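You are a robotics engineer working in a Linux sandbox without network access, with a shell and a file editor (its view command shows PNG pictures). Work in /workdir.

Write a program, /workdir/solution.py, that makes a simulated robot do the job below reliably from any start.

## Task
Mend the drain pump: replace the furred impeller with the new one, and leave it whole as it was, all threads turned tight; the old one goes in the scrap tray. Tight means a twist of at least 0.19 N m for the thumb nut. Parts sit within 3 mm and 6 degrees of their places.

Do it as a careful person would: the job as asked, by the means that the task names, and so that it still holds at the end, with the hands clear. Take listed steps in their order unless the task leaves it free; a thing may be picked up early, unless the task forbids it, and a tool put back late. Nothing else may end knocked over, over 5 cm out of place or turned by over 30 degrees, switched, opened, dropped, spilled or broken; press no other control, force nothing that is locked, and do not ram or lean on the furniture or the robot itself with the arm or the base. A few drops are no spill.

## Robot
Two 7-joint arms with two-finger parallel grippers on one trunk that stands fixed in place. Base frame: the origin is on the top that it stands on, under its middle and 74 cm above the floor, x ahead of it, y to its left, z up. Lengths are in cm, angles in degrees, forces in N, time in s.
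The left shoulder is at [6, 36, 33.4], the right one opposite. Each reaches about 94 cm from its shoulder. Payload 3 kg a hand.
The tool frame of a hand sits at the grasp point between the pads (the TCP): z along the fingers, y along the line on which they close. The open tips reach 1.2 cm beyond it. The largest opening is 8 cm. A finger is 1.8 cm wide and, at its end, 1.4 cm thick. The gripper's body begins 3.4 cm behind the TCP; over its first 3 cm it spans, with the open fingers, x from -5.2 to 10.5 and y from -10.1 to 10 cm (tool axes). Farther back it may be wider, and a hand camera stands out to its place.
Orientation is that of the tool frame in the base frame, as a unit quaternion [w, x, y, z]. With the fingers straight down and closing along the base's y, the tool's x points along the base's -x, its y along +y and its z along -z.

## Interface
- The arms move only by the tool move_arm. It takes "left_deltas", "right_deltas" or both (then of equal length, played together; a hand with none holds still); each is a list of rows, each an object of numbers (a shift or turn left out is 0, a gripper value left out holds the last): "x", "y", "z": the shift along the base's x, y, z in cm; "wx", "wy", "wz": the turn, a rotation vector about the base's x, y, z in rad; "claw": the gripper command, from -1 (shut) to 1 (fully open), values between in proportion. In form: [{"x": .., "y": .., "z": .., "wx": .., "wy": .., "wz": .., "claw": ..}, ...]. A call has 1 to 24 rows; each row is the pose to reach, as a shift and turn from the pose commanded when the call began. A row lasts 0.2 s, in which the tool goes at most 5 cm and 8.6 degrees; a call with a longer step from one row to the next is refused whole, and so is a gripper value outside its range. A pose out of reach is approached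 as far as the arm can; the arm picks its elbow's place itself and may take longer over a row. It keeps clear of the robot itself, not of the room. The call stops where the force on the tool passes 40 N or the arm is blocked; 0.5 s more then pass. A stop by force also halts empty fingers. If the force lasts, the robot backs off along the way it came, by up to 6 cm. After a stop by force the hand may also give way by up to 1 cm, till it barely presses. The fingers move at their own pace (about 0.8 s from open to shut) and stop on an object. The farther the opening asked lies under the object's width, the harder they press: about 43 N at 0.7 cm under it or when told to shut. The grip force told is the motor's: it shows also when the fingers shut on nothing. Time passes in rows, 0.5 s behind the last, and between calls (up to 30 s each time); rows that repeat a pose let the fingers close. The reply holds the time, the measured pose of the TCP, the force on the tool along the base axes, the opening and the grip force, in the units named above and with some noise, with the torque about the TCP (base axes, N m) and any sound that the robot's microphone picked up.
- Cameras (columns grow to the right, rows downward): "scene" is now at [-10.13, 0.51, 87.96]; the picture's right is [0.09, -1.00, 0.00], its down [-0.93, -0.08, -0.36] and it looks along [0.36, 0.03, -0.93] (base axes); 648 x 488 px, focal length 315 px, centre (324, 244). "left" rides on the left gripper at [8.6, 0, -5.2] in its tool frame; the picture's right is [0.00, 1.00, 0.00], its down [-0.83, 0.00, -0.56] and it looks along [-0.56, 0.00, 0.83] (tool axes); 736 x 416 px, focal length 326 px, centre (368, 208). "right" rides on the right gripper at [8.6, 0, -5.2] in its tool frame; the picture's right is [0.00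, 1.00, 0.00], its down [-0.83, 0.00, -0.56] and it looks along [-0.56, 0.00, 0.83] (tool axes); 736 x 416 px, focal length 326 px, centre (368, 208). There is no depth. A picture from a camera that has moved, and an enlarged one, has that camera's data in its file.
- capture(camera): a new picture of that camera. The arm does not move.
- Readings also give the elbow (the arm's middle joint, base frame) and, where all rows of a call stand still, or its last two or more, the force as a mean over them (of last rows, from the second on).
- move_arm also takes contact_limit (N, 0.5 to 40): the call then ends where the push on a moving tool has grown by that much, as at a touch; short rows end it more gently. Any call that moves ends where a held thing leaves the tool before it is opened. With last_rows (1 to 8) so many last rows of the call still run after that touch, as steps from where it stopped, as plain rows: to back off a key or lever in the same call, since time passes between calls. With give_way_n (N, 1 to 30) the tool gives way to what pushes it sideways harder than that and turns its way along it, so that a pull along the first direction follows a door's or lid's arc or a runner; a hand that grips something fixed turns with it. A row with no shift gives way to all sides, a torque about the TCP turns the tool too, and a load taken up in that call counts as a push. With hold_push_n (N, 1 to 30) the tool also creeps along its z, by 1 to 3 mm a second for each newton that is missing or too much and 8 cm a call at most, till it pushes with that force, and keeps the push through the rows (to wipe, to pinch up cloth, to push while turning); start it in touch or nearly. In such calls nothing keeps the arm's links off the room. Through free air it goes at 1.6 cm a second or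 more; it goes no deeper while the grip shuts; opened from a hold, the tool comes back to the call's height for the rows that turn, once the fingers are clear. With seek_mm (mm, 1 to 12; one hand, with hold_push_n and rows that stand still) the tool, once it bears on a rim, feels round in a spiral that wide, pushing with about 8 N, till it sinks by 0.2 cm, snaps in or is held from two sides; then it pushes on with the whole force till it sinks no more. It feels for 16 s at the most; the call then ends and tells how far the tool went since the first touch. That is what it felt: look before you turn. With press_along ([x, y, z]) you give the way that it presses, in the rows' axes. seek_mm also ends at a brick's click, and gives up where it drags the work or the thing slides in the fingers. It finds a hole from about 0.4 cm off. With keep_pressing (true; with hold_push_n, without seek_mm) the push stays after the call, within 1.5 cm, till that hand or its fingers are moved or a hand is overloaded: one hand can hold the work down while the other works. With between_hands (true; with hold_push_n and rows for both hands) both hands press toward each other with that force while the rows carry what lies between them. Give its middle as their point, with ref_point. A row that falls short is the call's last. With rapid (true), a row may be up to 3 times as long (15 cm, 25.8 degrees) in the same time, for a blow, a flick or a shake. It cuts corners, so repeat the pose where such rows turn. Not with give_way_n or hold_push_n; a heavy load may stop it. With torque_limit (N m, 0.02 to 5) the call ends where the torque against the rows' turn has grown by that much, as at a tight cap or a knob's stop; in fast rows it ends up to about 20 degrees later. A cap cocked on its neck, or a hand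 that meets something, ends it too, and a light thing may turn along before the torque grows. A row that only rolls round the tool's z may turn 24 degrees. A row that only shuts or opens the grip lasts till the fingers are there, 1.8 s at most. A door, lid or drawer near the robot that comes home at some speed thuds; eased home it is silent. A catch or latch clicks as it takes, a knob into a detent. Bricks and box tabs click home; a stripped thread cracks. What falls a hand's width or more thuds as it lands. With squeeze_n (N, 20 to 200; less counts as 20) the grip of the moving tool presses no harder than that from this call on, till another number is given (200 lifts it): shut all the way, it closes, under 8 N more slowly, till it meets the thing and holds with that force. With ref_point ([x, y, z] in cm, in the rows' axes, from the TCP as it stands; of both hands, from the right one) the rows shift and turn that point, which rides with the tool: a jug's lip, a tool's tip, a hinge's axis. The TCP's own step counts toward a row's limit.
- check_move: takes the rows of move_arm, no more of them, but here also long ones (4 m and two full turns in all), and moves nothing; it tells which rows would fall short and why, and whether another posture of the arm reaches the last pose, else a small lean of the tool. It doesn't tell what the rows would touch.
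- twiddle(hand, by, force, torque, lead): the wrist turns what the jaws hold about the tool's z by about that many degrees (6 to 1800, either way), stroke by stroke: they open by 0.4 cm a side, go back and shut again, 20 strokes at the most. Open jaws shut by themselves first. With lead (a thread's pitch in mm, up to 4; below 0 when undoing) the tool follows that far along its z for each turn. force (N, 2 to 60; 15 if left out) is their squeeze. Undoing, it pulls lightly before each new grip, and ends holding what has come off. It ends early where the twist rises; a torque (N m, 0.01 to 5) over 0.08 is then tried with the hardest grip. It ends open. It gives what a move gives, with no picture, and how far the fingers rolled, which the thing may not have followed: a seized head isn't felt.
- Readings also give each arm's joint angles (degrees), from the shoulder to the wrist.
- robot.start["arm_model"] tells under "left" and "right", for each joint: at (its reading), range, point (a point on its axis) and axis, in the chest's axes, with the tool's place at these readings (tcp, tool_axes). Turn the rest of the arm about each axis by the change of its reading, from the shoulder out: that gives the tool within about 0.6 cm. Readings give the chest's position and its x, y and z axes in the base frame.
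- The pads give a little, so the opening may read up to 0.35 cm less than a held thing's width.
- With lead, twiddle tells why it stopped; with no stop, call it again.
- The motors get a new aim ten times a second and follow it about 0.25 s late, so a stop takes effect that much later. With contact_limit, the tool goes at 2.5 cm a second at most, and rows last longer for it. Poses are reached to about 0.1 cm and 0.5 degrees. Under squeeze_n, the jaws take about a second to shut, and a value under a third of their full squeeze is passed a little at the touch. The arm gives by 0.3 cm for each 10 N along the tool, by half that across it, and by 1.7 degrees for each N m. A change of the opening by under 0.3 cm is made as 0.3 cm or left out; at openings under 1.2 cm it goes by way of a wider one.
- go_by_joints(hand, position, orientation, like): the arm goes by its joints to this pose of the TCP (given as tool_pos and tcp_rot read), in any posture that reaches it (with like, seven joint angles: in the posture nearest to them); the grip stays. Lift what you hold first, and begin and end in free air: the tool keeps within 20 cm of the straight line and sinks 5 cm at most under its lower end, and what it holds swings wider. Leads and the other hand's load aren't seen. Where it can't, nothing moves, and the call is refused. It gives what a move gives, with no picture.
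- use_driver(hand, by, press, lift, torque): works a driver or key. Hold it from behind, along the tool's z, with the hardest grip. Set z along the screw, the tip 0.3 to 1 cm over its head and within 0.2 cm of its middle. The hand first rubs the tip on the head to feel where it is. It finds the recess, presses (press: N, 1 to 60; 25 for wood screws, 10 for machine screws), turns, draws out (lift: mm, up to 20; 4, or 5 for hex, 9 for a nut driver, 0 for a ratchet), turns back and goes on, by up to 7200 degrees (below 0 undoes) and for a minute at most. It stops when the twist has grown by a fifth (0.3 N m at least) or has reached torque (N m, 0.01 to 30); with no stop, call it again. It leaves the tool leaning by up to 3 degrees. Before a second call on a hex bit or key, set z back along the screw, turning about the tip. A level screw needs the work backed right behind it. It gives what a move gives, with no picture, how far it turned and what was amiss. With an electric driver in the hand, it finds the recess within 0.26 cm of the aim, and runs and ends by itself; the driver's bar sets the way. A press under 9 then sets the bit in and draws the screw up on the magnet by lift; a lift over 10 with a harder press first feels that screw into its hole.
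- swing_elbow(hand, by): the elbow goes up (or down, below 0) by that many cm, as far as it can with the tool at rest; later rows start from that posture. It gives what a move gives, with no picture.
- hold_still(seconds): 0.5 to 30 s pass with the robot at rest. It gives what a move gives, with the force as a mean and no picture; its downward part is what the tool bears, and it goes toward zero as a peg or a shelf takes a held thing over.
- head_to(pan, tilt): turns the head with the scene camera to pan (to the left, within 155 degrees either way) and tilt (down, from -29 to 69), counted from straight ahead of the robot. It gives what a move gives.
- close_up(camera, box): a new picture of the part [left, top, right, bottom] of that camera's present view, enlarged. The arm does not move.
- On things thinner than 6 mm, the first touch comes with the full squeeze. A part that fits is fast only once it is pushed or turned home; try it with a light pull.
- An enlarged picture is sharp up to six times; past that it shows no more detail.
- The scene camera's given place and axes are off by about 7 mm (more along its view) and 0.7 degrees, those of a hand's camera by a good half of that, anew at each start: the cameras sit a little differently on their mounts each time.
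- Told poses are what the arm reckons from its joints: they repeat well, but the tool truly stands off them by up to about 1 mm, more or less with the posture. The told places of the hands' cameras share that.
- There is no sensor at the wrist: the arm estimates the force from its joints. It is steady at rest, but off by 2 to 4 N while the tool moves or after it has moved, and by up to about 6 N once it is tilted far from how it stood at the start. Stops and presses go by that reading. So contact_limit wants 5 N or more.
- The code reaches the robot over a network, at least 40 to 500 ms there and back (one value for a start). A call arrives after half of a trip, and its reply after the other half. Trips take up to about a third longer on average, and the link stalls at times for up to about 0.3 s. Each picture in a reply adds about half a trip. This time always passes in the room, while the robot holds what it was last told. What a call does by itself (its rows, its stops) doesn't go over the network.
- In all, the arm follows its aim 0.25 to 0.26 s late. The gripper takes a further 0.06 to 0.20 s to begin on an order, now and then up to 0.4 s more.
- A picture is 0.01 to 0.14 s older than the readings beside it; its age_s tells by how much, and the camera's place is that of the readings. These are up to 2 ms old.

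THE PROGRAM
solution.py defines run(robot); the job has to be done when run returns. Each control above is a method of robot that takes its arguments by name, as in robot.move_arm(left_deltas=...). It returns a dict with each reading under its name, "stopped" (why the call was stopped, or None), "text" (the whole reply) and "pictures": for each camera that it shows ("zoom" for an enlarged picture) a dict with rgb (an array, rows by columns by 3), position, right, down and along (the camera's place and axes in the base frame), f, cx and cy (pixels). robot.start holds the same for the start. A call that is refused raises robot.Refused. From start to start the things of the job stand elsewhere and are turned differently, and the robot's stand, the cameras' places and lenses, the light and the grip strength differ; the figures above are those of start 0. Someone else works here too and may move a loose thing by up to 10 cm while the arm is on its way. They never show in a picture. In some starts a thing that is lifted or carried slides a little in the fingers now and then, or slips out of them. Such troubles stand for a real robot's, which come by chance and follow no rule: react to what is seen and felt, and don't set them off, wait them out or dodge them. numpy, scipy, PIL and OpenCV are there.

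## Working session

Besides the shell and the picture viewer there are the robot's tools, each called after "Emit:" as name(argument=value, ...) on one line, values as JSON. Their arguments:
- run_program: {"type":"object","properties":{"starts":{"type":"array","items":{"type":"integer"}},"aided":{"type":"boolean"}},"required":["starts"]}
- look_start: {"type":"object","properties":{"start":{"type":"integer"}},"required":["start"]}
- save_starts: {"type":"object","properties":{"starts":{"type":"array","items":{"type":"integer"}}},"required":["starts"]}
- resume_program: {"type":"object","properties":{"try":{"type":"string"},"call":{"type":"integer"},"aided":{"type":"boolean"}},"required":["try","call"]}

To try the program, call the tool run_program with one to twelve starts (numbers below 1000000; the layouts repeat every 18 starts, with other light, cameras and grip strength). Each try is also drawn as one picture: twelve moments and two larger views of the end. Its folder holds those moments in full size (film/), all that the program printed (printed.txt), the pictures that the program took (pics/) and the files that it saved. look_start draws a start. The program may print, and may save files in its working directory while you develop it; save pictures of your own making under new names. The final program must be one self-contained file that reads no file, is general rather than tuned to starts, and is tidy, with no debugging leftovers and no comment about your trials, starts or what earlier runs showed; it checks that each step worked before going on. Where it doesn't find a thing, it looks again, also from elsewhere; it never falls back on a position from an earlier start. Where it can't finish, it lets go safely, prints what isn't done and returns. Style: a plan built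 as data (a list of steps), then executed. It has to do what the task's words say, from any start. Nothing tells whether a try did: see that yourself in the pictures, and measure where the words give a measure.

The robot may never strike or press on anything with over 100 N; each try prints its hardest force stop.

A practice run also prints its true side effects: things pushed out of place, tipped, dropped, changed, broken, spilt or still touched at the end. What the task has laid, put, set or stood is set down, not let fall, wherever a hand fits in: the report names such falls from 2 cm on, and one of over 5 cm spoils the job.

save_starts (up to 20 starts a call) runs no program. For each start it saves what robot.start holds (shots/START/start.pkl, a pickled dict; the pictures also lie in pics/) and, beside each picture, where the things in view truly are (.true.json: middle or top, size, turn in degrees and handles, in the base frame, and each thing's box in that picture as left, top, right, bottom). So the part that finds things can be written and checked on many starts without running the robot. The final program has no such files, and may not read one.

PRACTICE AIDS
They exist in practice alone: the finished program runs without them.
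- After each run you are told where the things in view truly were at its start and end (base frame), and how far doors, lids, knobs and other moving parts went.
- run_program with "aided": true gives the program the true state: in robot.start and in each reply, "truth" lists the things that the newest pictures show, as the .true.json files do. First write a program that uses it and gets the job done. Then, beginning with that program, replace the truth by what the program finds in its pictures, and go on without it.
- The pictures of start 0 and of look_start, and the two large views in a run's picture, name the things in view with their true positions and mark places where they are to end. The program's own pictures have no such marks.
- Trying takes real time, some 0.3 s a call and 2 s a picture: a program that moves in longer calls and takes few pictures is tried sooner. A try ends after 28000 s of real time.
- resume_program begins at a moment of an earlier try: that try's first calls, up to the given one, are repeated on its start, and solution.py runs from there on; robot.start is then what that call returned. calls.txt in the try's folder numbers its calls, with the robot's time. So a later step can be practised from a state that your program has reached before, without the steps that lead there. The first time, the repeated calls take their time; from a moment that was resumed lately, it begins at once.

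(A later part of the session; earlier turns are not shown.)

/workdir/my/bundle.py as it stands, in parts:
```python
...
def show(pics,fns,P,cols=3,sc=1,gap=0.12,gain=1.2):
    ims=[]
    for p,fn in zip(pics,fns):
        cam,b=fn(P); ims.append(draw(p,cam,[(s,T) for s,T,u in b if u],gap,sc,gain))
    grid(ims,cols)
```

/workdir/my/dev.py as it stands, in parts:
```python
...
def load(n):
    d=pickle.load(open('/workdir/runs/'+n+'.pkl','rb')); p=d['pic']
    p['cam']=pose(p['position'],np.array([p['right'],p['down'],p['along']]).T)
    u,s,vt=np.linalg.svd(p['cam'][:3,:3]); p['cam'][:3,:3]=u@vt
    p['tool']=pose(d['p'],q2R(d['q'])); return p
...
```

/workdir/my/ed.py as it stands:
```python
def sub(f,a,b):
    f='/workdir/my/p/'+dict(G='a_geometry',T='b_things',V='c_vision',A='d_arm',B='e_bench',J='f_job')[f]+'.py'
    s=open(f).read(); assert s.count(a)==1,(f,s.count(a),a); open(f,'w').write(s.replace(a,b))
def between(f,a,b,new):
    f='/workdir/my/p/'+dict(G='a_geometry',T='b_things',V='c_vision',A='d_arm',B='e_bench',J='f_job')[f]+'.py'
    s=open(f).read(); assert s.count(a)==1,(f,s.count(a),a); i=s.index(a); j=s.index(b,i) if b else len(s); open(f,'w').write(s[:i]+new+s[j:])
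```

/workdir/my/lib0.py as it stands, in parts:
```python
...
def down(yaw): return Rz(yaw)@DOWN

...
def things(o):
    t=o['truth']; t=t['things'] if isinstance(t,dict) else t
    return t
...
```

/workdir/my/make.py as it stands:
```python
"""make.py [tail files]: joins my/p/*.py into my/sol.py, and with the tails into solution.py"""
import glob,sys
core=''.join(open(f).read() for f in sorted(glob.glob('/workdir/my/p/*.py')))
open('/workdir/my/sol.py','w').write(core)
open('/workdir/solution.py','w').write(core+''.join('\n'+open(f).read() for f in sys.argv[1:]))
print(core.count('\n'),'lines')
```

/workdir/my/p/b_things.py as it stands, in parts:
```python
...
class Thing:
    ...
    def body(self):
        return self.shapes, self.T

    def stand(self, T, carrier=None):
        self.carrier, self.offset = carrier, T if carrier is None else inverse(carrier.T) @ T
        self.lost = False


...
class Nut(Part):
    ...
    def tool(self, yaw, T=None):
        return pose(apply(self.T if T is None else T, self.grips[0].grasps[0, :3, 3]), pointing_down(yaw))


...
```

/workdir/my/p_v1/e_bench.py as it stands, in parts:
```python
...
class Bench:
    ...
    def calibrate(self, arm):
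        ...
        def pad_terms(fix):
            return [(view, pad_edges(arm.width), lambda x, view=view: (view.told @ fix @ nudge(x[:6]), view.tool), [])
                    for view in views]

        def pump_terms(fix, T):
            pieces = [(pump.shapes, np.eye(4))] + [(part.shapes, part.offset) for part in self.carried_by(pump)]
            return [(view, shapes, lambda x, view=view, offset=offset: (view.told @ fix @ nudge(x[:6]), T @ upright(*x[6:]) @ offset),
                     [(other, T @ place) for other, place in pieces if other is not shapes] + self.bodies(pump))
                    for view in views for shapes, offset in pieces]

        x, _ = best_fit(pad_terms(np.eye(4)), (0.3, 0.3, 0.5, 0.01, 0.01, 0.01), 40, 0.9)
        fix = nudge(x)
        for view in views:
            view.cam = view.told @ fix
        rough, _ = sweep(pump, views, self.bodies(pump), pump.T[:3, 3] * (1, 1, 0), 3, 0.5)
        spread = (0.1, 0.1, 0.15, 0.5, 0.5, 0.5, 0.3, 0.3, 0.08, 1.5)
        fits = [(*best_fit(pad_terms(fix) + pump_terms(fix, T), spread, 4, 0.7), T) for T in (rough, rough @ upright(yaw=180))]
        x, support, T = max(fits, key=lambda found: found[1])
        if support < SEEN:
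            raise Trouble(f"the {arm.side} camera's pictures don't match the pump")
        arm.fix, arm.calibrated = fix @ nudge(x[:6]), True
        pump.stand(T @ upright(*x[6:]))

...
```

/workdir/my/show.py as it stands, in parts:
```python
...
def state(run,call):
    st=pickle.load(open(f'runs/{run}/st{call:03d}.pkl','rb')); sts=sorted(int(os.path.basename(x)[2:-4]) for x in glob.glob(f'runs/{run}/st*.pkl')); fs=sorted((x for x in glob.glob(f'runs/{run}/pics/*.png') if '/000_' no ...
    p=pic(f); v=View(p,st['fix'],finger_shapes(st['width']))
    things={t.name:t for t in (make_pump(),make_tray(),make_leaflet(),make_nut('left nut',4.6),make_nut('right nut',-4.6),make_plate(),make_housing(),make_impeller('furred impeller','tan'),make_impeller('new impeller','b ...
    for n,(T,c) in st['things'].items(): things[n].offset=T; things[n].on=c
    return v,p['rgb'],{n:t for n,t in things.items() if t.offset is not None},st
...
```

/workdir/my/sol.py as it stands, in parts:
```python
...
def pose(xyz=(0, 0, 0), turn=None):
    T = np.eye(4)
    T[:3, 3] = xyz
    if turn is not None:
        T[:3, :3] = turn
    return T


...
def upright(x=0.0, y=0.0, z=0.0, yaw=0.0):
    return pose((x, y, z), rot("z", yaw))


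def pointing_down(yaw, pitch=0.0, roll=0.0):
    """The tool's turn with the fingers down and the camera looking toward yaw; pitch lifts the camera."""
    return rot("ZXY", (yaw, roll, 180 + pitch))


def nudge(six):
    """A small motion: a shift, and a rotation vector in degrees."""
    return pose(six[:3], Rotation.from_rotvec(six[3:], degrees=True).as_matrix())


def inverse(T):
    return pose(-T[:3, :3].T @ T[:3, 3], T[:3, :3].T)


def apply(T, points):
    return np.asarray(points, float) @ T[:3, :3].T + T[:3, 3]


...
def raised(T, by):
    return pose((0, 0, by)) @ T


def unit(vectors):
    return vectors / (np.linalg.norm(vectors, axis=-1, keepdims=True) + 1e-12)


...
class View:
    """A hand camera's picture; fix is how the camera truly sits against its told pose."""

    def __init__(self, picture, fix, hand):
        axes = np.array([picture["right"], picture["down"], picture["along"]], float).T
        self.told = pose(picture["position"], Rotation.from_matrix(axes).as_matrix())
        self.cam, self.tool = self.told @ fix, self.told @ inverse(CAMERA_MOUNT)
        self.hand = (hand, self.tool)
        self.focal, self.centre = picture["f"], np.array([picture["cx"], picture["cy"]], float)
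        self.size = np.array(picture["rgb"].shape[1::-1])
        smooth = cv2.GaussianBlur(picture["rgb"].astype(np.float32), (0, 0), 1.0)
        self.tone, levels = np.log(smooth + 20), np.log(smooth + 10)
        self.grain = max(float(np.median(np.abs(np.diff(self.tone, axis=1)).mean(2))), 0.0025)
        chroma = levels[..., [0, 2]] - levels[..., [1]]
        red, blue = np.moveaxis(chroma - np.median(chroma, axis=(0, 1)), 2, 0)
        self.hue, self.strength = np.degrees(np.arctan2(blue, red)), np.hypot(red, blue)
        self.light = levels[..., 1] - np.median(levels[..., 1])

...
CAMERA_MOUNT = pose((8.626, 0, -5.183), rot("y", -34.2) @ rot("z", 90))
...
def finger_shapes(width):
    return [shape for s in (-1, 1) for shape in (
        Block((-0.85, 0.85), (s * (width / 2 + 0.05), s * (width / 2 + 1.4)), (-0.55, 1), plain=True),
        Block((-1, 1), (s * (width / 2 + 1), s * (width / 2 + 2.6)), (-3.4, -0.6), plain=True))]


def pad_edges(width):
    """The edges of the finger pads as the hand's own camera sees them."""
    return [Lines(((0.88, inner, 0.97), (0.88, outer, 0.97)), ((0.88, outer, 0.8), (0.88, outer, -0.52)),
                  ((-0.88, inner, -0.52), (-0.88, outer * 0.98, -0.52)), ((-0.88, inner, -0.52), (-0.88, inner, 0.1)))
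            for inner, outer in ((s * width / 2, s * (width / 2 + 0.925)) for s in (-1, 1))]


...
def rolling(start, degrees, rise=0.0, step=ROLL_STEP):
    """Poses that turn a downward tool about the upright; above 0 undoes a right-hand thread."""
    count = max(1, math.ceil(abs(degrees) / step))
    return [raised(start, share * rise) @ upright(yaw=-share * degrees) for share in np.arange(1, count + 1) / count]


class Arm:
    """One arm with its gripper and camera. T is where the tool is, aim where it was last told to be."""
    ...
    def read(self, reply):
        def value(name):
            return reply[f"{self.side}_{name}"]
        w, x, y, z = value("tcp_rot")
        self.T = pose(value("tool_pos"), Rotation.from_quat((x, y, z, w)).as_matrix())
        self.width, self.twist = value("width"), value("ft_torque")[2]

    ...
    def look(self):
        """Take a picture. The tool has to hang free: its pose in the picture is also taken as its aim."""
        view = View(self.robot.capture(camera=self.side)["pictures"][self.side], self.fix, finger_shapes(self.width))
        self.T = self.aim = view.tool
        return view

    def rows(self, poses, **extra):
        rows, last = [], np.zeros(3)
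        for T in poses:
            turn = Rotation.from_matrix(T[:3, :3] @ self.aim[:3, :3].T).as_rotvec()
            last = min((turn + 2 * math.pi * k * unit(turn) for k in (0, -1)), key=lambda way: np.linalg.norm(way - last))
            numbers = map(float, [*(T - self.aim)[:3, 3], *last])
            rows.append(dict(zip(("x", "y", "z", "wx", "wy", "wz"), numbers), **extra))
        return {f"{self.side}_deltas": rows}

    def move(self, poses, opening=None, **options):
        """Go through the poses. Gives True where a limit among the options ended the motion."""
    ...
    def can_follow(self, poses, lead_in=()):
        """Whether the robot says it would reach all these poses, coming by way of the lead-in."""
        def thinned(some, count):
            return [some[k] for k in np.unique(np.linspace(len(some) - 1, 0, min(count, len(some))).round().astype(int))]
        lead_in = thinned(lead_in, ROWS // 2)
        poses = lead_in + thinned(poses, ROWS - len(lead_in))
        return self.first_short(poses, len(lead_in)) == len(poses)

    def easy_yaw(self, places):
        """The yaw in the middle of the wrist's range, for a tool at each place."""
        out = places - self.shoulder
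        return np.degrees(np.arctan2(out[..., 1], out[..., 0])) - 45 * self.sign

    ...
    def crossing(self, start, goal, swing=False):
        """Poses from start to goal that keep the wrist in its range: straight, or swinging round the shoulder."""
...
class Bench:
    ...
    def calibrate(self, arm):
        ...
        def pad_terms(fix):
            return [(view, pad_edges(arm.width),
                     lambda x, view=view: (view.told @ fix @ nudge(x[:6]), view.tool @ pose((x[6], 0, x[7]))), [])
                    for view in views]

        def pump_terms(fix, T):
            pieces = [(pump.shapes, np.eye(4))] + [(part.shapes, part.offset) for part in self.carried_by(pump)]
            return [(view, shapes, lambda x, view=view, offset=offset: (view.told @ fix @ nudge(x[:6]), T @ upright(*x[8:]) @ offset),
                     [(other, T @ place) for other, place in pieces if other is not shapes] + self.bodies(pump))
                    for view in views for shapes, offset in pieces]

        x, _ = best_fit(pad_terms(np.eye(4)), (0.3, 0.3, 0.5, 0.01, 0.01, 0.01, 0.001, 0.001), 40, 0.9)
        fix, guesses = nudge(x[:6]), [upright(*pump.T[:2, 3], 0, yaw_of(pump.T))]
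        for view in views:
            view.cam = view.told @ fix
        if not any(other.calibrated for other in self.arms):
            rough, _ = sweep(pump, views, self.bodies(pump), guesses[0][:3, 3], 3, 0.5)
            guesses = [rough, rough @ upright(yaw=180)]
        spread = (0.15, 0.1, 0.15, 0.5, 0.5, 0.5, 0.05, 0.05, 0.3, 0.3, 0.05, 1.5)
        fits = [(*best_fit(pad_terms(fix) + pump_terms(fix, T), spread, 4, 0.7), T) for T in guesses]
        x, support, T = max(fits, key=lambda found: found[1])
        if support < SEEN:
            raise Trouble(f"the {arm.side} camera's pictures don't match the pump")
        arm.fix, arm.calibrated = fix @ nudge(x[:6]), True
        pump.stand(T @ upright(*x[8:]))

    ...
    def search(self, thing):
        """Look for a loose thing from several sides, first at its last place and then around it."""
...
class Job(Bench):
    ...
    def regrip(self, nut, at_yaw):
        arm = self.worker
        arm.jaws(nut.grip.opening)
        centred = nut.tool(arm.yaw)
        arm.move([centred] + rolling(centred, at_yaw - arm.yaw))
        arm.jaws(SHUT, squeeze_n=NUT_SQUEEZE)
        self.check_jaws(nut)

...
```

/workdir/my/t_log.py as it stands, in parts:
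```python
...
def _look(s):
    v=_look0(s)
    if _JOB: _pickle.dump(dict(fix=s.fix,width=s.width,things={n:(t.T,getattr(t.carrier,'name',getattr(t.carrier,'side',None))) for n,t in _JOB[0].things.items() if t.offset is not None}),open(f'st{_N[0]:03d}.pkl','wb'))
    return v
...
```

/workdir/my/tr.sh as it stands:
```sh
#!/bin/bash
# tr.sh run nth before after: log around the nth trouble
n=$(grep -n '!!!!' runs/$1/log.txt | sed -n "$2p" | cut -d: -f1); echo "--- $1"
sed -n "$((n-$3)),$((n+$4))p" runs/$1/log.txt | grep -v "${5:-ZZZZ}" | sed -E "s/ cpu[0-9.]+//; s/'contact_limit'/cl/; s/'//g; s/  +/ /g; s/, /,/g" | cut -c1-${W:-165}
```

```bash
cd /workdir
W=210 my/tr.sh 028_start2 2 8 2 "pic\|best_fit\|sweep"; W=210 my/tr.sh 028_start2 4 14 1 "pic\|best_fit\|sweep"; W=230 my/tr.sh 028_start2 6 14 3 "pic\|best_fit\|sweep";  W=210 my/tr.sh 028_start14 4 12 1 "pic\|best_fit\|sweep"; W=210 my/tr.sh 028_start5 3 8 1 "pic\|best_fit\|sweep"; W=210 my/tr.sh 028_start5 5 6 0 "pic\|sweep"
```

```text
--- 028_start2
[196 374s] ck left hand would fall short: row 23 (row 23: the arm would meet the other arm; short by 6.0 cm and 0.0 degrees; another posture of the arm reaches the last pose)
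[197 374s] ck left hand would fall short: row 23 (row 23: the arm would meet the other arm; short by 6.0 cm and 0.0 degrees; another posture of the arm reaches the last pose)
[198 374s] ck left hand would fall short: row 22 (row 22: the arm would meet the other arm; short by 0.9 cm and 0.0 degrees; another posture of the arm reaches the last pose)
[199 374s] ck left hand would fall short: row 22 (row 22: the arm would meet the other arm; short by 0.9 cm and 0.0 degrees; another posture of the arm reaches the last pose)
[200 374s] ck left hand would fall short: row 22 (row 22: the arm would meet the other arm; short by 0.8 cm and 0.0 degrees; another posture of the arm reaches the last pose)
[201 374s] ck left hand would fall short: row 22 (row 22: the arm would meet the other arm; short by 0.8 cm and 0.0 degrees; another posture of the arm reaches the last pose)
[202 374s] ck left hand would fall short: row 23 (row 23: the arm would meet the other arm; short by 3.0 cm and 0.0 degrees; another posture of the arm reaches the last pose)
[203 374s] ck left hand would fall short: row 23 (row 23: the arm would meet the other arm; short by 2.7 cm and 0.0 degrees; another posture of the arm reaches the last pose)
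[203 374s] !!!! TROUBLE the left arm has no clear way
[204 384s] mv l 4 {cl: 15} [38.18,-22.49,20.0] F [1.0,0.3,-1.3] Tz -0.17 w 4.32 g 40.1 j [88,33,-31,4] e 56 
[204 384s] ==== take_off clamp plate
--- 028_start2
[277 510s] true furred impeller [38.2,-22.6,9.0] in tool [ 0.04 -0.06 1.31] -45.0 0
[278 512s] mv l 1 {squeeze_n: 200} [38.2,-22.65,10.33] F [0.06,0.05,1.47] Tz -0.05 w 1.39 g 41.2 j [17,56,54,-46] e 47 
[279 514s] mv l 5 {cl: 38} [38.21,-22.62,12.87] F [-0.4,-0.2,-0.6] Tz -0.05 w 1.39 g 41.3 j [16,53,56,-47] e 49 
[280 515s] mv l 3 [38.22,-22.58,16.36] F [0.4,-0.1,-1.0] Tz 0.05 w 1.39 g 40.7 j [14,50,58,-48] e 50 
[283 520s] mv l 15 [14.44,-8.38,8.94] F [1.7,-0.4,2.0] Tz -0.06 w 1.39 g 41.2 j [2,42,70,-68] e 55 
[284 520s] true furred impeller [14.5,-8.4,7.6] in tool [0.06 0.01 1.34] -101.0 0
[284 520s] check_hold furred impeller askew=False (0.06 0.03 2.64 y-1.3 l179.8)
[284 520s] see_loose scrap tray True (12.82 -7.60 0.00 y141.7 l0.0)
[285 523s] mv l 8 {cl: 6} [14.63,-9.0,5.75] F [1.6,0.9,1.0] Tz -0.02 w 1.32 g 41.4 j [8,45,63,-63] e 53 
[286 527s] mv l 17 {cl: 6} [14.6,-9.12,3.52] F [0.1,1.4,2.2] Tz 0.06 w 1.32 g 41.1 j [11,48,59,-62] e 52 row 15 (left hand): the force on the tool changed by as much as was asked; the commanded pose now l 
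[286 527s] !!!! TROUBLE the furred impeller catches on the way down
[287 530s] mv l 12 {cl: 15} [14.68,-9.02,9.53] F [1.5,0.4,-1.2] Tz -0.11 w 1.32 g 41.1 j [2,42,70,-68] e 55 
--- 028_start2
[409 834s] ck left hand would fall short: row 1,2,3,4,5,6,7,8,9,10,11,12,13,14,15 (row 1: the arm would meet the other arm; short by 2.7 cm and 1.0 degrees; another posture of the arm reaches the last
[410 834s] ck left hand would fall short: row 1,2,3,4,5,6,7,8,9,10,11,12,13,14,15 (row 1: the arm would meet the other arm; short by 2.9 cm and 1.0 degrees; another posture of the arm reaches the last
[411 834s] ck left hand would fall short: row 1,2,3,4,5,6,7,8,9,10,11,12,13,14,15 (row 1: the arm would meet the other arm; short by 2.7 cm and 1.0 degrees; another posture of the arm reaches the last
[412 834s] ck left hand would fall short: row 1,2,3,4,5,6,7,8,9,10,11,12,13,14,15 (row 1: the arm would meet the other arm; short by 2.7 cm and 1.0 degrees; another posture of the arm reaches the last
[415 842s] mv l 15 [18.87,13.08,11.83] F [2.1,0.5,1.1] Tz 0.08 w 5.59 g 40.9 j [-78,4,116,-160] e 65 
[416 842s] true pump housing [17.0,13.8,10.4] in tool [ 0. -1.18 2.16] -78.0 87
[416 842s] check_hold pump housing askew=True (1.29 -0.00 -0.68 y124.5 l45.7)
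[417 845s] mv l 7 {cl: 6} [18.84,13.05,8.58] F [1.9,0.8,1.6] Tz 0.04 w 5.59 g 41.2 j [-80,-12,122,-173] e 63 
[418 849s] mv l 19 {cl: 6} [18.92,13.02,5.92] F [1.8,-0.2,1.8] Tz 0.05 w 5.59 g 41.1 j [-84,-22,128,-180] e 61 row 16 (left hand): the force on the tool changed by as much as was asked; the commanded pose now l 
[419 850s] mv l 1 [18.92,13.02,5.91] F [1.7,-0.23,0.76] Tz 0.06 w 7.99 g 0.1 j [-84,-22,128,-180] e 61 
[420 852s] mv l 7 [21.16,13.69,13.89] F [2.7,0.6,0.9] Tz 0.09 w 7.99 g 0.1 j [-79,9,112,-155] e 65 
[423 857s] mv l 16 [21.01,13.97,13.59] F [0.8,0.2,1.5] Tz -0.02 w 7.99 g 0.1 j [-66,30,92,-135] e 61 row 1 (left hand): the arm was blocked (forearm on something outside); the commanded pose is now th [the left forearm leant on so
[423 857s] !!!! TROUBLE the left arm was stopped: stopped in row 1 (left hand): the arm was blocked (forearm on something outside); the commanded pose is now the measured one
[424 858s] mv l 1 [21.01,13.97,13.6] F [0.83,0.19,1.54] Tz -0.02 w 7.99 g 0.0 j [-66,30,92,-135] e 61 [hardest press of base,trunk or arm so far: 175 N]
[425 861s] mv l 12 {cl: 15} [20.99,13.95,19.62] F [1.7,0.3,0.3] Tz 0.01 w 7.99 g 0.2 j [-82,37,109,-127] e 60 [hardest press of base,trunk or arm so far: 175 N]
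[428 864s] mv l 15 [20.63,13.23,20.71] F [1.5,0.0,0.4] Tz 0.16 w 7.99 g 0.0 j [-95,52,126,-86] e 57 row 7 (left hand): the arm was blocked (forearm on something outside); the commanded pose is now th [the left forearm leant on som
--- 028_start14
[261 468s] mv r 5 {cl: 38} [31.03,7.03,12.98] F [-0.3,-1.6,-0.6] Tz 0.02 w 1.4 g 41.2 j [35,13,24,-8] e 62 
[262 470s] mv r 3 [30.98,7.07,16.42] F [-1.2,-1.0,-0.5] Tz -0.1 w 1.4 g 42.0 j [34,8,25,-11] e 64 
[264 470s] ck right hand would fall short: row 20,21,22 (row 20: the arm would meet the other arm; short by 1.9 cm and 0.0 degrees; another posture of the arm reaches the last pose)
[265 470s] ck right hand would fall short: row 20,21,22 (row 20: the arm would meet the other arm; short by 1.9 cm and 0.0 degrees; another posture of the arm reaches the last pose)
[266 470s] ck right hand would fall short: row 22,23,24 (row 22: the arm would meet the other arm; short by 1.9 cm and 0.0 degrees; another posture of the arm reaches the last pose)
[267 470s] ck right hand would fall short: row 22,23,24 (row 22: the arm would meet the other arm; short by 1.9 cm and 0.0 degrees; another posture of the arm reaches the last pose)
[268 470s] ck right hand would fall short: row 22,23,24 (row 22: the arm would meet the other arm; short by 2.0 cm and 0.0 degrees; another posture of the arm reaches the last pose)
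[269 470s] ck right hand would fall short: row 22,23,24 (row 22: the arm would meet the other arm; short by 2.0 cm and 0.0 degrees; another posture of the arm reaches the last pose)
[270 470s] ck right hand would fall short: row 22,23,24 (row 22: the arm would meet the other arm; short by 2.0 cm and 0.0 degrees; another posture of the arm reaches the last pose)
[271 470s] ck right hand would fall short: row 22,23,24 (row 22: the arm would meet the other arm; short by 2.0 cm and 0.0 degrees; another posture of the arm reaches the last pose)
[272 470s] ck right hand would fall short: row 23,24 (row 23: the arm would meet the other arm; short by 5.0 cm and 0.0 degrees; another posture of the arm reaches the last pose)
[273 470s] ck right hand would fall short: row 23,24 (row 23: the arm would meet the other arm; short by 5.0 cm and 0.0 degrees; another posture of the arm reaches the last pose)
[273 470s] !!!! TROUBLE the right arm has no clear way
[274 474s] mv r 8 {cl: 15} [31.01,7.02,19.96] F [-1.2,-1.1,-0.7] Tz -0.03 w 1.4 g 42.4 j [34,3,26,-14] e 65 
--- 028_start5
[169 265s] ck left hand would fall short: row 2,3,4,5,6,7,8,9,10,11,12,13,14,15,16,17,18,19,20,21 (row 2: the arm would meet the other arm; short by 4.2 cm and 0.0 degrees; another posture of the
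[170 265s] ck left hand would fall short: row 2,3,4,5,6,7,8,9,10,11,12,13,14,15,16,17,18,19,20,21 (row 2: the arm would meet the other arm; short by 4.2 cm and 0.0 degrees; another posture of the
[171 265s] ck left hand would fall short: row 2,3,4,5,6,7,8,9,10,11,12,13,14,15,16,17,18,19,20,21 (row 2: the arm would meet the other arm; short by 4.2 cm and 0.0 degrees; another posture of the
[172 265s] ck left hand would fall short: row 2,3,4,5,6,7,8,9,10,11,12,13,14,15,16,17,18,19,20,21 (row 2: the arm would meet the other arm; short by 4.2 cm and 0.0 degrees; another posture of the
[173 265s] ck left hand would fall short: row 2,3,4,5,6,7,8,9,10,11,12,13,14,15,16,17,18,19,20,21 (row 2: the arm would meet the other arm; short by 4.2 cm and 0.0 degrees; another posture of the
[174 265s] ck left hand would fall short: row 2,3,4,5,6,7,8,9,10,11,12,13,14,15,16,17,18,19,20,21 (row 2: the arm would meet the other arm; short by 4.2 cm and 0.0 degrees; another posture of the
[175 265s] ck left hand would fall short: row 2,3,4,5,6,7,8,9,10,11,12,13,14,15,16,17,18,19,20,21 (row 2: the arm would meet the other arm; short by 3.4 cm and 0.0 degrees; another posture of the
[176 265s] ck left hand would fall short: row 2,3,4,5,6,7,8,9,10,11,12,13,14,15,16,17,18,19,20,21 (row 2: the arm would meet the other arm; short by 3.4 cm and 0.0 degrees; another posture of the
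[176 265s] !!!! TROUBLE the left arm has no clear way
[177 274s] mv l 1 [21.28,-11.54,21.79] F [-0.52,0.31,-0.54] Tz 0.12 w 8.01 g 0.1 j [82,1,-10,71] e 65 
--- 028_start5
[238 354s] true thumb nut [9.5,-6.1,11.8] in tool [-0.07 -0.02 6.77] -135.0 0
[238 354s] best_fit [-0.08,0.03,-0.0,0.0,0.0,-0.01] 0.80
[238 354s] refresh_pump (12.80 -2.76 -0.02 y-44.9 l0.0)
[238 354s] best_fit [0.0,0.0,0.03,-0.01,0.01,-0.01] 0.53
[238 354s] see_on_pump right nut False (9.55 -6.02 11.08 y-44.9 l0.0)
[238 354s] !!!! TROUBLE the right nut isnt seen on the pump
```

```bash
cd /workdir; ls runs/028_start2 | grep -v "^st"; sed -n '40,42p' runs/028_start2/calls.txt | cut -c1-400; python3 - <<'EOF'
import pickle
st=pickle.load(open('/workdir/shots/2/start.pkl','rb'))
m=st['arm_model']; print(m.keys()); 
for k,v in m['left'].items(): print(k,v)
EOF
awk '/ mv l /{print}' runs/028_start2/log.txt | sed -E 's/.*mv l ([0-9]+) (\{[^}]*\})? *(\[[^]]*\]).* j (\[[^]]*\]) e ([0-9]+).*/\1 \3 \4 \5/; s/, /,/g' | awk '$1>12' | tail -42 | paste - - - | cut -c1-170
```

```text
calls.txt
film
film.png
log.txt
pics
printed.txt
solution.py
40 85.5 s move_arm
41 89.3 s move_arm
42 90.7 s move_arm
dict_keys(['left', 'right'])
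at [39.6, 6.07, 5.17, 104.26, -0.57, 69.76, 44.96]
range [[-164.0, 164.0], [-99.0, 99.0], [-164.0, 164.0], [6.0, 174.0], [-164.0, 164.0], [-33.0, 179.0], [-209.0, 119.0]]
point [[6.0, 36.0, 0.0], [6.0, 36.0, 0.0], [8.58, 33.87, 31.43], [14.4, 28.09, 30.56], [41.98, 0.69, 24.97], [41.98, 0.69, 24.97], [48.2, -5.52, 14.26]]
axis [[0.0, 0.0, -1.0], [0.6374, 0.7706, 0.0], [-0.0815, 0.0674, -0.9944], [0.7038, 0.7103, -0.0095], [-0.6639, 0.6624, 0.347], [0.7063, 0.7079, -0.0002], [0.0009, -0.0007, 1.0]]
slides [False, False, False, False, False, False, False]
tcp [48.19, -5.51, 4.26]
tool_axes [[-1.0, -0.0006, 0.0009], [-0.0006, 1.0, 0.0007], [-0.0009, 0.0007, -1.0]]
15 [41.4,-25.86,12.87] [51,43,12,-190] 51	14 [41.46,-25.82,12.99] [90,51,-40,86] 48	15 [41.42,-25.82,12.99] [51,43,12,-190] 51
14 [41.44,-25.84,13.08] [90,51,-40,86] 48	15 [41.4,-25.86,13.11] [51,43,12,-190] 51	14 [41.43,-25.83,13.15] [91,51,-41,86] 48
18 [29.2,-10.6,7.44] [91,25,-25,-13] 59	17 [29.24,-10.6,1.42] [87,34,-19,-18] 55	15 [38.16,-22.48,12.34] [86,39,-28,2] 53
18 [22.34,-2.18,21.82] [62,-12,5,80] 66	24 [33.6,-3.69,21.79] [64,-1,-8,-108] 65	14 [29.26,-4.36,1.77] [67,26,-5,-88] 58
19 [29.24,1.36,2.39] [62,21,-4,-100] 60	15 [38.14,-22.59,12.14] [70,36,-10,-64] 54	17 [26.18,-31.72,5.22] [37,62,47,-16] 43
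14 [16.53,-0.43,21.77] [-46,38,116,-14] 61	13 [38.09,-22.48,16.31] [15,50,58,-47] 50	15 [38.21,-22.67,10.31] [17,56,54,-46] 47
15 [14.44,-8.38,8.94] [2,42,70,-68] 55	17 [14.6,-9.12,3.52] [11,48,59,-62] 52	19 [14.73,-9.46,3.54] [8,54,63,-118] 49
18 [27.83,-12.48,21.8] [-9,25,77,-32] 61	14 [23.86,-19.57,2.7] [24,52,49,-34] 48	15 [26.1,-31.69,5.2] [40,60,43,-12] 44
18 [30.82,-24.42,21.85] [31,32,42,98] 57	24 [37.74,-24.35,22.75] [17,48,64,-70] 52	19 [55.61,-9.96,23.1] [10,46,51,-24] 51
18 [48.97,-16.32,21.83] [20,34,38,95] 56	24 [55.46,-14.42,22.8] [6,50,59,-73] 51	18 [38.22,5.24,21.79] [-63,24,106,-22] 63
16 [30.86,-4.5,21.72] [-62,5,120,78] 65	24 [42.02,-5.97,21.81] [-86,-13,134,-123] 63	14 [24.8,-5.78,21.79] [-70,7,136,-48] 66
18 [18.32,-12.46,23.09] [-59,-4,131,58] 65	24 [24.72,-16.81,22.06] [-71,-12,142,-112] 63	18 [6.28,-15.8,9.88] [-51,-25,139,-55] 59
15 [6.33,-15.86,3.95] [-59,-33,149,-61] 56	15 [18.87,13.08,11.83] [-78,4,116,-160] 65	19 [18.92,13.02,5.92] [-84,-22,128,-180] 61
16 [21.01,13.97,13.59] [-66,30,92,-135] 61	15 [20.63,13.23,20.71] [-95,52,126,-86] 57	13 [20.65,19.95,16.16] [-94,50,121,-67] 57
```

```bash
cd /workdir; cat > /tmp/e.py <<'EOF'
import sys; sys.path.insert(0,'/workdir/my')
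from ed import *
sub('V','''    """A hand camera's picture; fix is how the camera truly sits against its told pose."""

    def __init__(self, picture, fix, hand):''','''    """A hand camera's picture; fix is how the camera truly sits against its told pose, hand the fingers' body."""

    def __init__(self, picture, fix, hand):''')
sub('V','''        self.cam, self.tool = self.told @ fix, self.told @ inverse(CAMERA_MOUNT)
        self.hand = (hand, self.tool)
''','''        self.cam, self.hand, self.tool = self.told @ fix, hand, hand[1]
''')
between('A','        view = View(self.robot.capture','    def rows','''        reply = self.robot.capture(camera=self.side)
        self.read(reply)
        self.aim = self.T
        return View(reply["pictures"][self.side], self.fix, (finger_shapes(self.width), self.T))

''')
sub('A','Take a picture. The tool has to hang free: its pose in the picture is also taken as its aim.','Take a picture. The tool has to hang free: its pose is also taken as its aim.')
sub('B','''            return [(view, pad_edges(arm.width),
                     lambda x, view=view: (view.told @ fix @ nudge(x[:6]), view.tool @ pose((x[6], 0, x[7]))), [])
                    for view in views]''','''            return [(view, pad_edges(arm.width), lambda x, view=view: (view.told @ fix @ nudge(x[:6]), view.tool), [])
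                    for view in views]''')
sub('B','T @ upright(*x[8:]) @ offset','T @ upright(*x[6:]) @ offset')
sub('B','pump.stand(T @ upright(*x[8:]))','pump.stand(T @ upright(*x[6:]))')
sub('B','(0.3, 0.3, 0.5, 0.01, 0.01, 0.01, 0.001, 0.001)','(0.3, 0.3, 0.5, 0.01, 0.01, 0.01)')
sub('B','0.5, 0.5, 0.5, 0.05, 0.05, 0.3','0.5, 0.5, 0.5, 0.3')
sub('J','''        centred = nut.tool(arm.yaw)
        arm.move([centred] + rolling(centred, at_yaw - arm.yaw))''','''        over = raised(nut.tool(arm.yaw), 0.3)
        arm.move([over, *rolling(over, at_yaw - arm.yaw), nut.tool(at_yaw)])''')
EOF
python3 /tmp/e.py
sed -i "s/_pickle.dump(dict(fix=s.fix,/_pickle.dump(dict(tool=s.T,fix=s.fix,/" my/t_log.py
python3 - <<'EOF'
s=open('/workdir/my/show.py').read()
s=s.replace("v=View(p,st['fix'],finger_shapes(st['width']))","told=pose(p['position'],Rotation.from_matrix(np.array([p['right'],p['down'],p['along']]).T).as_matrix()); v=View(p,st['fix'],(finger_shapes(st['width']),st.get('tool',told@inverse(CAMERA_MOUNT))))")
s=s.replace("things[n].offset=T; things[n].on=c","things[n].stand(T); things[n].on=c")
open('/workdir/my/show.py','w').write(s)
EOF
cat > my/t_x.py <<'EOF'
import pickle
def run(robot):
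    rng=np.random.default_rng(int(abs(sum(robot.start['pictures']['scene']['position']))*1000)); arm=Arm(robot,'left'); rec=[]
    Arm(robot,'right')
    r=robot.capture(camera='left'); print([k for k in r if 'left' in k])
    q=robot.start['left_joint angles']
    for k in range(14):
        for _ in range(50):
            d,az=rng.uniform(30,55),math.radians(rng.uniform(-55,25)); p=np.array([6+d*math.cos(az),36+d*math.sin(az),rng.uniform(24,34)])
            if p[0]>38: continue
            goal=pose(p,pointing_down(arm.easy_yaw(p)+rng.uniform(-140,140),rng.choice([0,0,15,30])))
            poses=arm.crossing(arm.aim,goal,True)
            if arm.can_follow(poses): break
        start=arm.aim
        for f in range(0,len(poses),24):
            some=poses[f:f+24]; r=robot.move_arm(**arm.rows(some)); arm.read(r); rec.append(('move',q,some,r['left_joint angles'],r['left_elbow'],r['text'][-150:])); q=r['left_joint angles']; arm.aim=some[-1]
        if k%3==2:
            t=r['time']; e=r['left_elbow']; r=robot.swing_elbow(hand='left',by=20); rec.append(('swing',q,[arm.aim],r['left_joint angles'],r['left_elbow'],''))
            print('swing',np.round(q[:3]),e,'->',np.round(r['left_joint angles'][:3]),r['left_elbow'],round(r['time']-t,1),np.round(np.array(r['left_tool_pos'])-arm.aim[:3,3],2),[l for l in r['text'].split('\n') if not l.startswith(('left_','right_','time','chest','head'))])
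            q=r['left_joint angles']
    pickle.dump((robot.start['arm_model'],rec),open('ik.pkl','wb'))
EOF
python3 my/make.py my/t_x.py
```

```text
1540 lines
```

Emit:
run_program(starts=[1,3])

```text
start 1: the program ran to its end; ended at 57 s after 34 calls; force stops 0; side effects: none; picture: runs/029_start1/film.png
truly, at the start (base frame, cm): new impeller middle [19.0, 18.6, 1.3], turned -126.0 degrees; pump housing middle [24.4, 2.0, 9.9], turned -90.0 degrees; clamp plate middle [26.0, 2.0, 11.6], turned -90.0 degrees; thumb nut middle [26.0, 6.6, 11.8], turned -90.0 degrees; thumb nut middle [26.0, -2.6, 11.8], turned -90.0 degrees; scrap tray top [36.2, 20.7, 0.4], turned -129.0 degrees; drain pump leaflet middle [58.0, 2.8, 13.3], turned -97.0 degrees
truly, at the end (base frame, cm): new impeller middle [19.0, 18.6, 1.3], turned -126.0 degrees; pump housing middle [24.4, 2.0, 9.9], turned -90.0 degrees; clamp plate middle [26.0, 2.0, 11.6], turned -90.0 degrees; thumb nut middle [26.0, 6.6, 11.8], turned -90.0 degrees; thumb nut middle [26.0, -2.6, 11.8], turned -90.0 degrees; scrap tray top [36.2, 20.7, 0.4], turned -129.0 degrees; scrap tray middle [36.2, 20.7, 1.5], turned -129.0 degrees; drain pump leaflet middle [58.0, 2.8, 13.3], turned -97.0 degrees
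[]
swing [ 28. -16.  19.] [3.89, 34.12, 65.9] -> [ 28. -16.  19.] [3.8, 34.1, 65.89] 0.9 [-0.01  0.02 -0.02] ['left hand out of reach, approached as far as the arm can: row 1']
swing [  7. -32.   8.] [-3.82, 36.1, 64.5] -> [  7. -32.   8.] [-3.82, 35.99, 64.48] 1.0 [ 0.01 -0.05 -0.01] ['left hand out of reach, approached as far as the arm can: row 1']
swing [ 49. -30.  -6.] [0.92, 43.18, 64.79] -> [ 49. -30.  -6.] [0.92, 43.18, 64.79] 0.9 [-0.05 -0.04  0.01] ['left hand out of reach, approached as far as the arm can: row 1']
swing [-15. -24. -14.] [0.1, 36.59, 65.51] -> [-15. -24. -14.] [0.2, 36.58, 65.5] 0.8 [-0.    0.   -0.06] ['left hand out of reach, approached as far as the arm can: row 1']

start 3: the program ran to its end; ended at 54 s after 39 calls; force stops 1, the hardest at 46 N; side effects: none; picture: runs/029_start3/film.png
truly, at the start (base frame, cm): new impeller middle [12.0, 16.5, 1.3], turned -49.0 degrees; pump housing middle [24.4, 7.0, 9.9], turned -90.0 degrees; clamp plate middle [26.0, 7.0, 11.6], turned -90.0 degrees; thumb nut middle [26.0, 11.6, 11.8], turned -90.0 degrees; thumb nut middle [26.0, 2.4, 11.8], turned -90.0 degrees; scrap tray top [28.7, 30.9, 0.4], turned 162.0 degrees; drain pump leaflet middle [48.8, 17.2, 13.3], turned -90.0 degrees; scrap tray middle [28.7, 30.9, 1.5], turned 162.0 degrees
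truly, at the end (base frame, cm): new impeller middle [12.0, 16.5, 1.3], turned -49.0 degrees; pump housing middle [24.4, 7.0, 9.9], turned -90.0 degrees; clamp plate middle [26.0, 7.0, 11.6], turned -90.0 degrees; thumb nut middle [26.0, 11.6, 11.8], turned -90.0 degrees; thumb nut middle [26.0, 2.4, 11.8], turned -90.0 degrees; scrap tray top [28.7, 30.9, 0.4], turned 162.0 degrees; drain pump leaflet middle [48.8, 17.2, 13.3], turned -90.0 degrees
[]
swing [ 36. -29.  10.] [-1.62, 39.79, 64.91] -> [ 36. -29.  10.] [-1.58, 39.8, 64.98] 1.1 [0.02 0.02 0.04] ['left hand out of reach, approached as far as the arm can: row 1']
swing [ 23. -39.  -4.] [-6.38, 41.79, 63.09] -> [ 23. -39.  -4.] [-6.29, 41.78, 63.1] 1.1 [0.03 0.08 0.05] ['left hand out of reach, approached as far as the arm can: row 1']
swing [ 60. -37. -19.] [1.92, 48.19, 63.39] -> [ 49. -35.  -8.] [-0.79, 45.49, 63.89] 1.4 [-0.02  0.01 -0.02] ['left hand out of reach, approached as far as the arm can: row 1']
swing [ 31. -41.  14.] [-7.69, 41.89, 62.41] -> [ 31. -41.  14.] [-7.69, 41.89, 62.41] 1.1 [0.04 0.02 0.01] ['left hand out of reach, approached as far as the arm can: row 1']
```

```bash
cd /workdir; cat > /tmp/t.py <<'EOF'
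import sys; sys.path.insert(0,'/workdir/my')
from off import *
import os
for run in ('028_start0','028_start2','028_start6','028_start10','028_start11','028_start14'):
    L=open(f'runs/{run}/log.txt').read().split('\n'); last={}; reads=[]
    for l in L:
        m=re.search(r' mv (\w) \d+ (\{.*?\})? *(\[.*?\])',l)
        if m: last[m[1]]=eval(m[3])
        if l.endswith('  pic'): reads.append(dict(last))
    fs=sorted((x for x in glob.glob(f'runs/{run}/pics/*.json') if '/000_' not in x and 'true' not in x),key=lambda x:int(os.path.basename(x).split('_')[0]))
    D={'l':[],'r':[]}
    for f,r in zip(fs[::-1],reads[::-1]):
        p=json.load(open(f)); s='l' if 'left' in os.path.basename(f) else 'r'
        told=pose(p['position'],Rotation.from_matrix(np.array([p['right'],p['down'],p['along']]).T).as_matrix()); T=told@inverse(CAMERA_MOUNT)
        D[s].append(np.r_[T[:3,:3].T@(T[:3,3]-r[s]),T[:3,3]-r[s]])
    for s in D:
        d=np.array(D[s]); print(run,s,len(d),'tool mean',np.round(d[:,:3].mean(0),3).tolist(),'sd',np.round(d[:,:3].std(0),3).tolist(),'| world mean',d[:,3:].mean(0),'sd',np.round(d[:,3:].std(0),3).tolist())
EOF
python3 /tmp/t.py
cat > my/ik.py <<'EOF'
from off import *
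def fk(m,q):
    T=np.eye(4); P=[];A=[]
    for p,a,d in zip(np.array(m['point'])+(0,0,33.42),np.array(m['axis']),np.array(q)-m['at']):
        P.append(apply(T,p)); A.append(T[:3,:3]@a); R=Rotation.from_rotvec(unit(a)*d,degrees=True).as_matrix(); T=T@pose(p-R@p,R)
    return T@pose(np.add(m['tcp'],(0,0,33.42)),np.array(m['tool_axes']).T),np.array(P),np.array(A)
def sim(m,q,poses,w=np.ones(7),sub=3):
    q=np.array(q,float)
    for G in poses:
        for s in range(sub):
            T,P,A=fk(m,q); J=np.c_[np.cross(A,T[:3,3]-P)/100,A].T
            e=np.r_[(G-T)[:3,3]/100,Rotation.from_matrix(G[:3,:3]@T[:3,:3].T).as_rotvec()]/(sub-s)
            q+=np.degrees(w*(np.linalg.pinv(J*w)@e))
    return q
if __name__=='__main__':
  for s in (1,3):
    model,rec=pickle.load(open(f'runs/029_start{s}/ik.pkl','rb')); m=model['left']
    for kind,q,poses,q1,e,txt in rec:
        if kind=='move':
            r=sim(m,q,poses); print(len(poses),np.round(q)[[0,1,2,6]],np.round(q1)[[0,1,2,6]],np.round(r)[[0,1,2,6]],(fk(m,r)[1][3]-e).round(1),(fk(m,q1)[1][3]-e).round(1))
EOF
python3 my/ik.py
```

```text
028_start0 l 3 tool mean [-0.002, 0.086, -0.021] sd [0.051, 0.02, 0.011] | world mean [ 0.1  -0.02  0.02] sd [0.012, 0.015, 0.011]
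028_start0 r 59 tool mean [0.012, 0.02, -0.014] sd [0.019, 0.019, 0.023] | world mean [-0.02 -0.01  0.01] sd [0.02, 0.021, 0.023]
028_start2 l 61 tool mean [-0.014, 0.011, -0.021] sd [0.036, 0.037, 0.025] | world mean [ 0.   -0.05  0.02] sd [0.021, 0.021, 0.026]
028_start2 r 3 tool mean [0.019, -0.007, -0.014] sd [0.008, 0.024, 0.026] | world mean [ 0.   -0.    0.02] sd [0.025, 0.015, 0.027]
028_start6 l 41 tool mean [0.152, -0.007, 0.104] sd [0.047, 0.042, 0.02] | world mean [-0.    0.01 -0.09] sd [0.122, 0.118, 0.03]
028_start6 r 3 tool mean [0.006, -0.025, -0.008] sd [0.012, 0.004, 0.032] | world mean [ 0.02 -0.    0.01] sd [0.005, 0.014, 0.034]
028_start10 l 3 tool mean [0.029, 0.03, -0.005] sd [0.026, 0.022, 0.018] | world mean [0.04 0.03 0.01] sd [0.009, 0.004, 0.023]
028_start10 r 37 tool mean [-0.314, 0.017, 0.454] sd [0.017, 0.02, 0.016] | world mean [-0.05  0.2  -0.47] sd [0.143, 0.146, 0.035]
028_start11 l 3 tool mean [-0.03, 0.053, -0.024] sd [0.043, 0.038, 0.016] | world mean [ 0.07 -0.05  0.01] sd [0.01, 0.005, 0.006]
028_start11 r 84 tool mean [0.001, -0.001, -0.022] sd [0.022, 0.02, 0.021] | world mean [-0.01  0.01  0.02] sd [0.018, 0.019, 0.021]
028_start14 l 18 tool mean [0.039, -0.052, -0.003] sd [0.041, 0.032, 0.027] | world mean [-0.07  0.02  0.02] sd [0.015, 0.022, 0.023]
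028_start14 r 61 tool mean [0.016, -0.003, -0.019] sd [0.019, 0.019, 0.018] | world mean [ 0.01 -0.01  0.02] sd [0.022, 0.019, 0.017]
8 [ -9. -12.   0.  -9.] [-11. -37.   8.  46.] [-11. -37.   8.  46.] [ 0.1 -0.1  0.1] [-0.   0.   0.1]
24 [-11. -37.   8.  46.] [ 38. -34.  11. -80.] [ 37. -34.  12. -80.] [-0.2 -0.1 -0. ] [-0.   0.1  0. ]
10 [ 38. -34.  11. -80.] [ 28. -16.  19. -16.] [ 28. -16.  19. -16.] [-0.1  0.   0.1] [-0.1  0.   0.1]
12 [ 28. -16.  19. -16.] [ 30. -38.   8. -88.] [ 30. -38.   9. -88.] [ 0.1 -0.1  0.1] [-0.  -0.   0.1]
22 [ 30. -38.   8. -88.] [ 13. -37.  33.  50.] [ 14. -36.  32.  50.] [0.2 0.4 0.2] [0.  0.  0.1]
8 [ 13. -37.  33.  50.] [  7. -32.   8.   4.] [  6. -32.   8.   4.] [-0.  -0.2  0.1] [ 0.  -0.   0.1]
10 [  7. -32.   8.   5.] [ 17. -30.   1. -56.] [ 17. -30.   1. -56.] [-0. -0.  0.] [ 0. -0.  0.]
9 [ 17. -30.   1. -56.] [ 28. -19.  22.  -4.] [ 28. -19.  22.  -4.] [-0.1  0.   0. ] [-0. -0.  0.]
16 [ 28. -19.  22.  -4.] [  49.  -30.   -6. -126.] [  49.  -30.   -6. -127.] [-0.1  0.   0.1] [-0.1  0.   0.1]
19 [  49.  -30.   -6. -126.] [ -8. -39. -13. -38.] [ -8. -39. -12. -38.] [ 0.1 -0.   0. ] [ 0.1  0.  -0. ]
17 [ -8. -39. -13. -38.] [  44.  -17.    0. -114.] [  44.  -17.   -0. -114.] [-0.   0.   0.1] [-0.  -0.   0.1]
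24 [  44.  -17.    0. -114.] [ -8. -22. -10.  11.] [ -8. -22. -10.  12.] [0.1 0.1 0.1] [0.  0.  0.1]
3 [ -8. -22. -10.  11.] [-15. -24. -14.  24.] [-15. -24. -15.  23.] [-0. -0.  0.] [ 0.1 -0.   0. ]
10 [-15. -24. -14.  24.] [ 10. -34.  14.  36.] [ 10. -34.  14.  35.] [0.  0.1 0. ] [-0.  0.  0.]
22 [ 10. -34.  14.  36.] [  47.  -34.   -7. -102.] [  47.  -34.   -7. -102.] [-0.1 -0.   0. ] [-0.   0.   0.1]
17 [-11. -22.  -1. -11.] [ 21. -42.  32.  27.] [ 20. -42.  32.  26.] [-0.1 -0.3 -0. ] [-0.  0.  0.]
23 [ 21. -42.  32.  27.] [  46.  -44.  -22. -153.] [  46.  -44.  -22. -153.] [ 0.  -0.   0.1] [-0.  0.  0.]
13 [  46.  -44.  -22. -153.] [ 36. -29.  10. -46.] [ 36. -29.  10. -47.] [ 0.1 -0.   0.1] [ 0. -0.  0.]
6 [ 36. -29.  10. -47.] [ 29. -38.  10. -61.] [ 29. -38.  10. -61.] [-0. -0.  0.] [-0. -0.  0.]
11 [ 29. -38.  10. -61.] [  45.  -45.  -36. -153.] [  45.  -45.  -36. -152.] [-0.1  0.1 -0. ] [0. 0. 0.]
17 [  45.  -45.  -36. -153.] [ 23. -39.  -4. -35.] [ 23. -39.  -4. -35.] [ 0.1  0.2 -0. ] [ 0. -0. -0.]
8 [ 23. -39.  -4. -36.] [ 22. -37.   0. -67.] [ 22. -37.   0. -66.] [0.1 0.  0. ] [-0.  0. -0.]
8 [ 22. -37.   0. -67.] [ 42. -34.  12. -54.] [ 42. -34.  11. -54.] [ 0. -0.  0.] [ 0.  -0.1  0. ]
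11 [ 42. -34.  12. -54.] [  60.  -37.  -19. -141.] [  60.  -37.  -19. -141.] [-0.  0.  0.] [-0.  0.  0.]
16 [  49.  -35.   -8. -148.] [ 26. -37.  22. -29.] [ 27. -37.  22. -29.] [-0.   0.1 -0. ] [-0. -0. -0.]
4 [ 26. -37.  22. -29.] [ 21. -39.  17. -38.] [ 22. -39.  16. -37.] [0.2 0.3 0.1] [-0. -0.  0.]
4 [ 21. -39.  17. -38.] [ 31. -41.  14. -58.] [ 31. -41.  14. -58.] [-0.1 -0.1  0. ] [-0.   0.   0.1]
6 [ 31. -41.  14. -58.] [ 31. -23.  30. -63.] [ 30. -23.  31. -63.] [-0.1 -0.1 -0. ] [-0.1 -0.  -0. ]
7 [ 31. -23.  30. -63.] [ 33. -17.  25. -92.] [ 34. -14.  25. -98.] [ 1.4 -1.   0.1] [ 0. -0.  0.]
```

```bash
cd /workdir
cat > /tmp/t.py <<'EOF'
import sys; sys.path.insert(0,'/workdir/my')
from ik import *
for run,pump,yw in (('028_start2',(38.2,-22.6),45),('027_start2',(38.2,-22.6),45),('028_start5',(12.7,-2.8),-45),('027_start5',(12.7,-2.8),-45),('028_start0',(26,7),0),('028_start6',(21,-3),0)):
    M=pickle.load(open('/workdir/shots/2/start.pkl','rb'))['arm_model']; B=inverse(upright(*pump,0,yw)); out=[]
    for l in open(f'runs/{run}/log.txt'):
        m=re.search(r'^\[(\d+).* mv (\w) .* j (\[.*?\])',l)
        if m:
            j=eval(m[3]); P=fk(M['left' if m[2]=='l' else 'right'],j[:3]+[90,0,90,0])[1]
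            out.append((round(46-apply(B,P[3])[0],1),round(46-apply(B,P[2])[0],1),int(m[1]),m[2],j[:3],'BLOCK' if 'blocked' in l else ''))
    print(run,[o for o in out if o[-1]][:5],sorted(o for o in out if o[2]<420)[:2])
EOF
python3 /tmp/t.py
```

```text
028_start2 [(np.float64(9.9), np.float64(12.6), 423, 'l', [-66, 30, 92], 'BLOCK'), (np.float64(8.1), np.float64(11.3), 428, 'l', [-95, 52, 126], 'BLOCK'), (np.float64(8.2), np.float64(11.3), 430, 'l', [-95, 52, 127], 'BLOCK'), (np.float64(8.1), np.float64(11.3), 433, 'l', [-95, 52, 126], 'BLOCK'), (np.float64(8.1), np.float64(11.3), 435, 'l', [-95, 52, 126], 'BLOCK')] [(np.float64(10.6), np.float64(7.9), 269, 'l', [-46, 38, 116], ''), (np.float64(10.7), np.float64(7.4), 363, 'l', [-7, 53, 68], '')]
027_start2 [] [(np.float64(11.6), np.float64(8.8), 179, 'l', [-40, 36, 108], ''), (np.float64(14.3), np.float64(14.3), 249, 'l', [-4, 33, 44], '')]
028_start5 [] [(np.float64(13.2), np.float64(10.2), 386, 'r', [112, -36, -36], ''), (np.float64(15.0), np.float64(14.9), 11, 'r', [74, -54, -17], '')]
027_start5 [] [(np.float64(15.0), np.float64(14.9), 11, 'r', [74, -54, -17], ''), (np.float64(20.9), np.float64(21.0), 13, 'r', [62, -43, -13], '')]
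028_start0 [] [(np.float64(47.0), np.float64(54.7), 153, 'r', [-2, 21, 6], ''), (np.float64(47.0), np.float64(54.7), 154, 'r', [-2, 21, 6], '')]
028_start6 [] [(np.float64(36.8), np.float64(37.6), 271, 'l', [4, 48, 76], ''), (np.float64(37.0), np.float64(37.6), 268, 'l', [5, 48, 76], '')]
```

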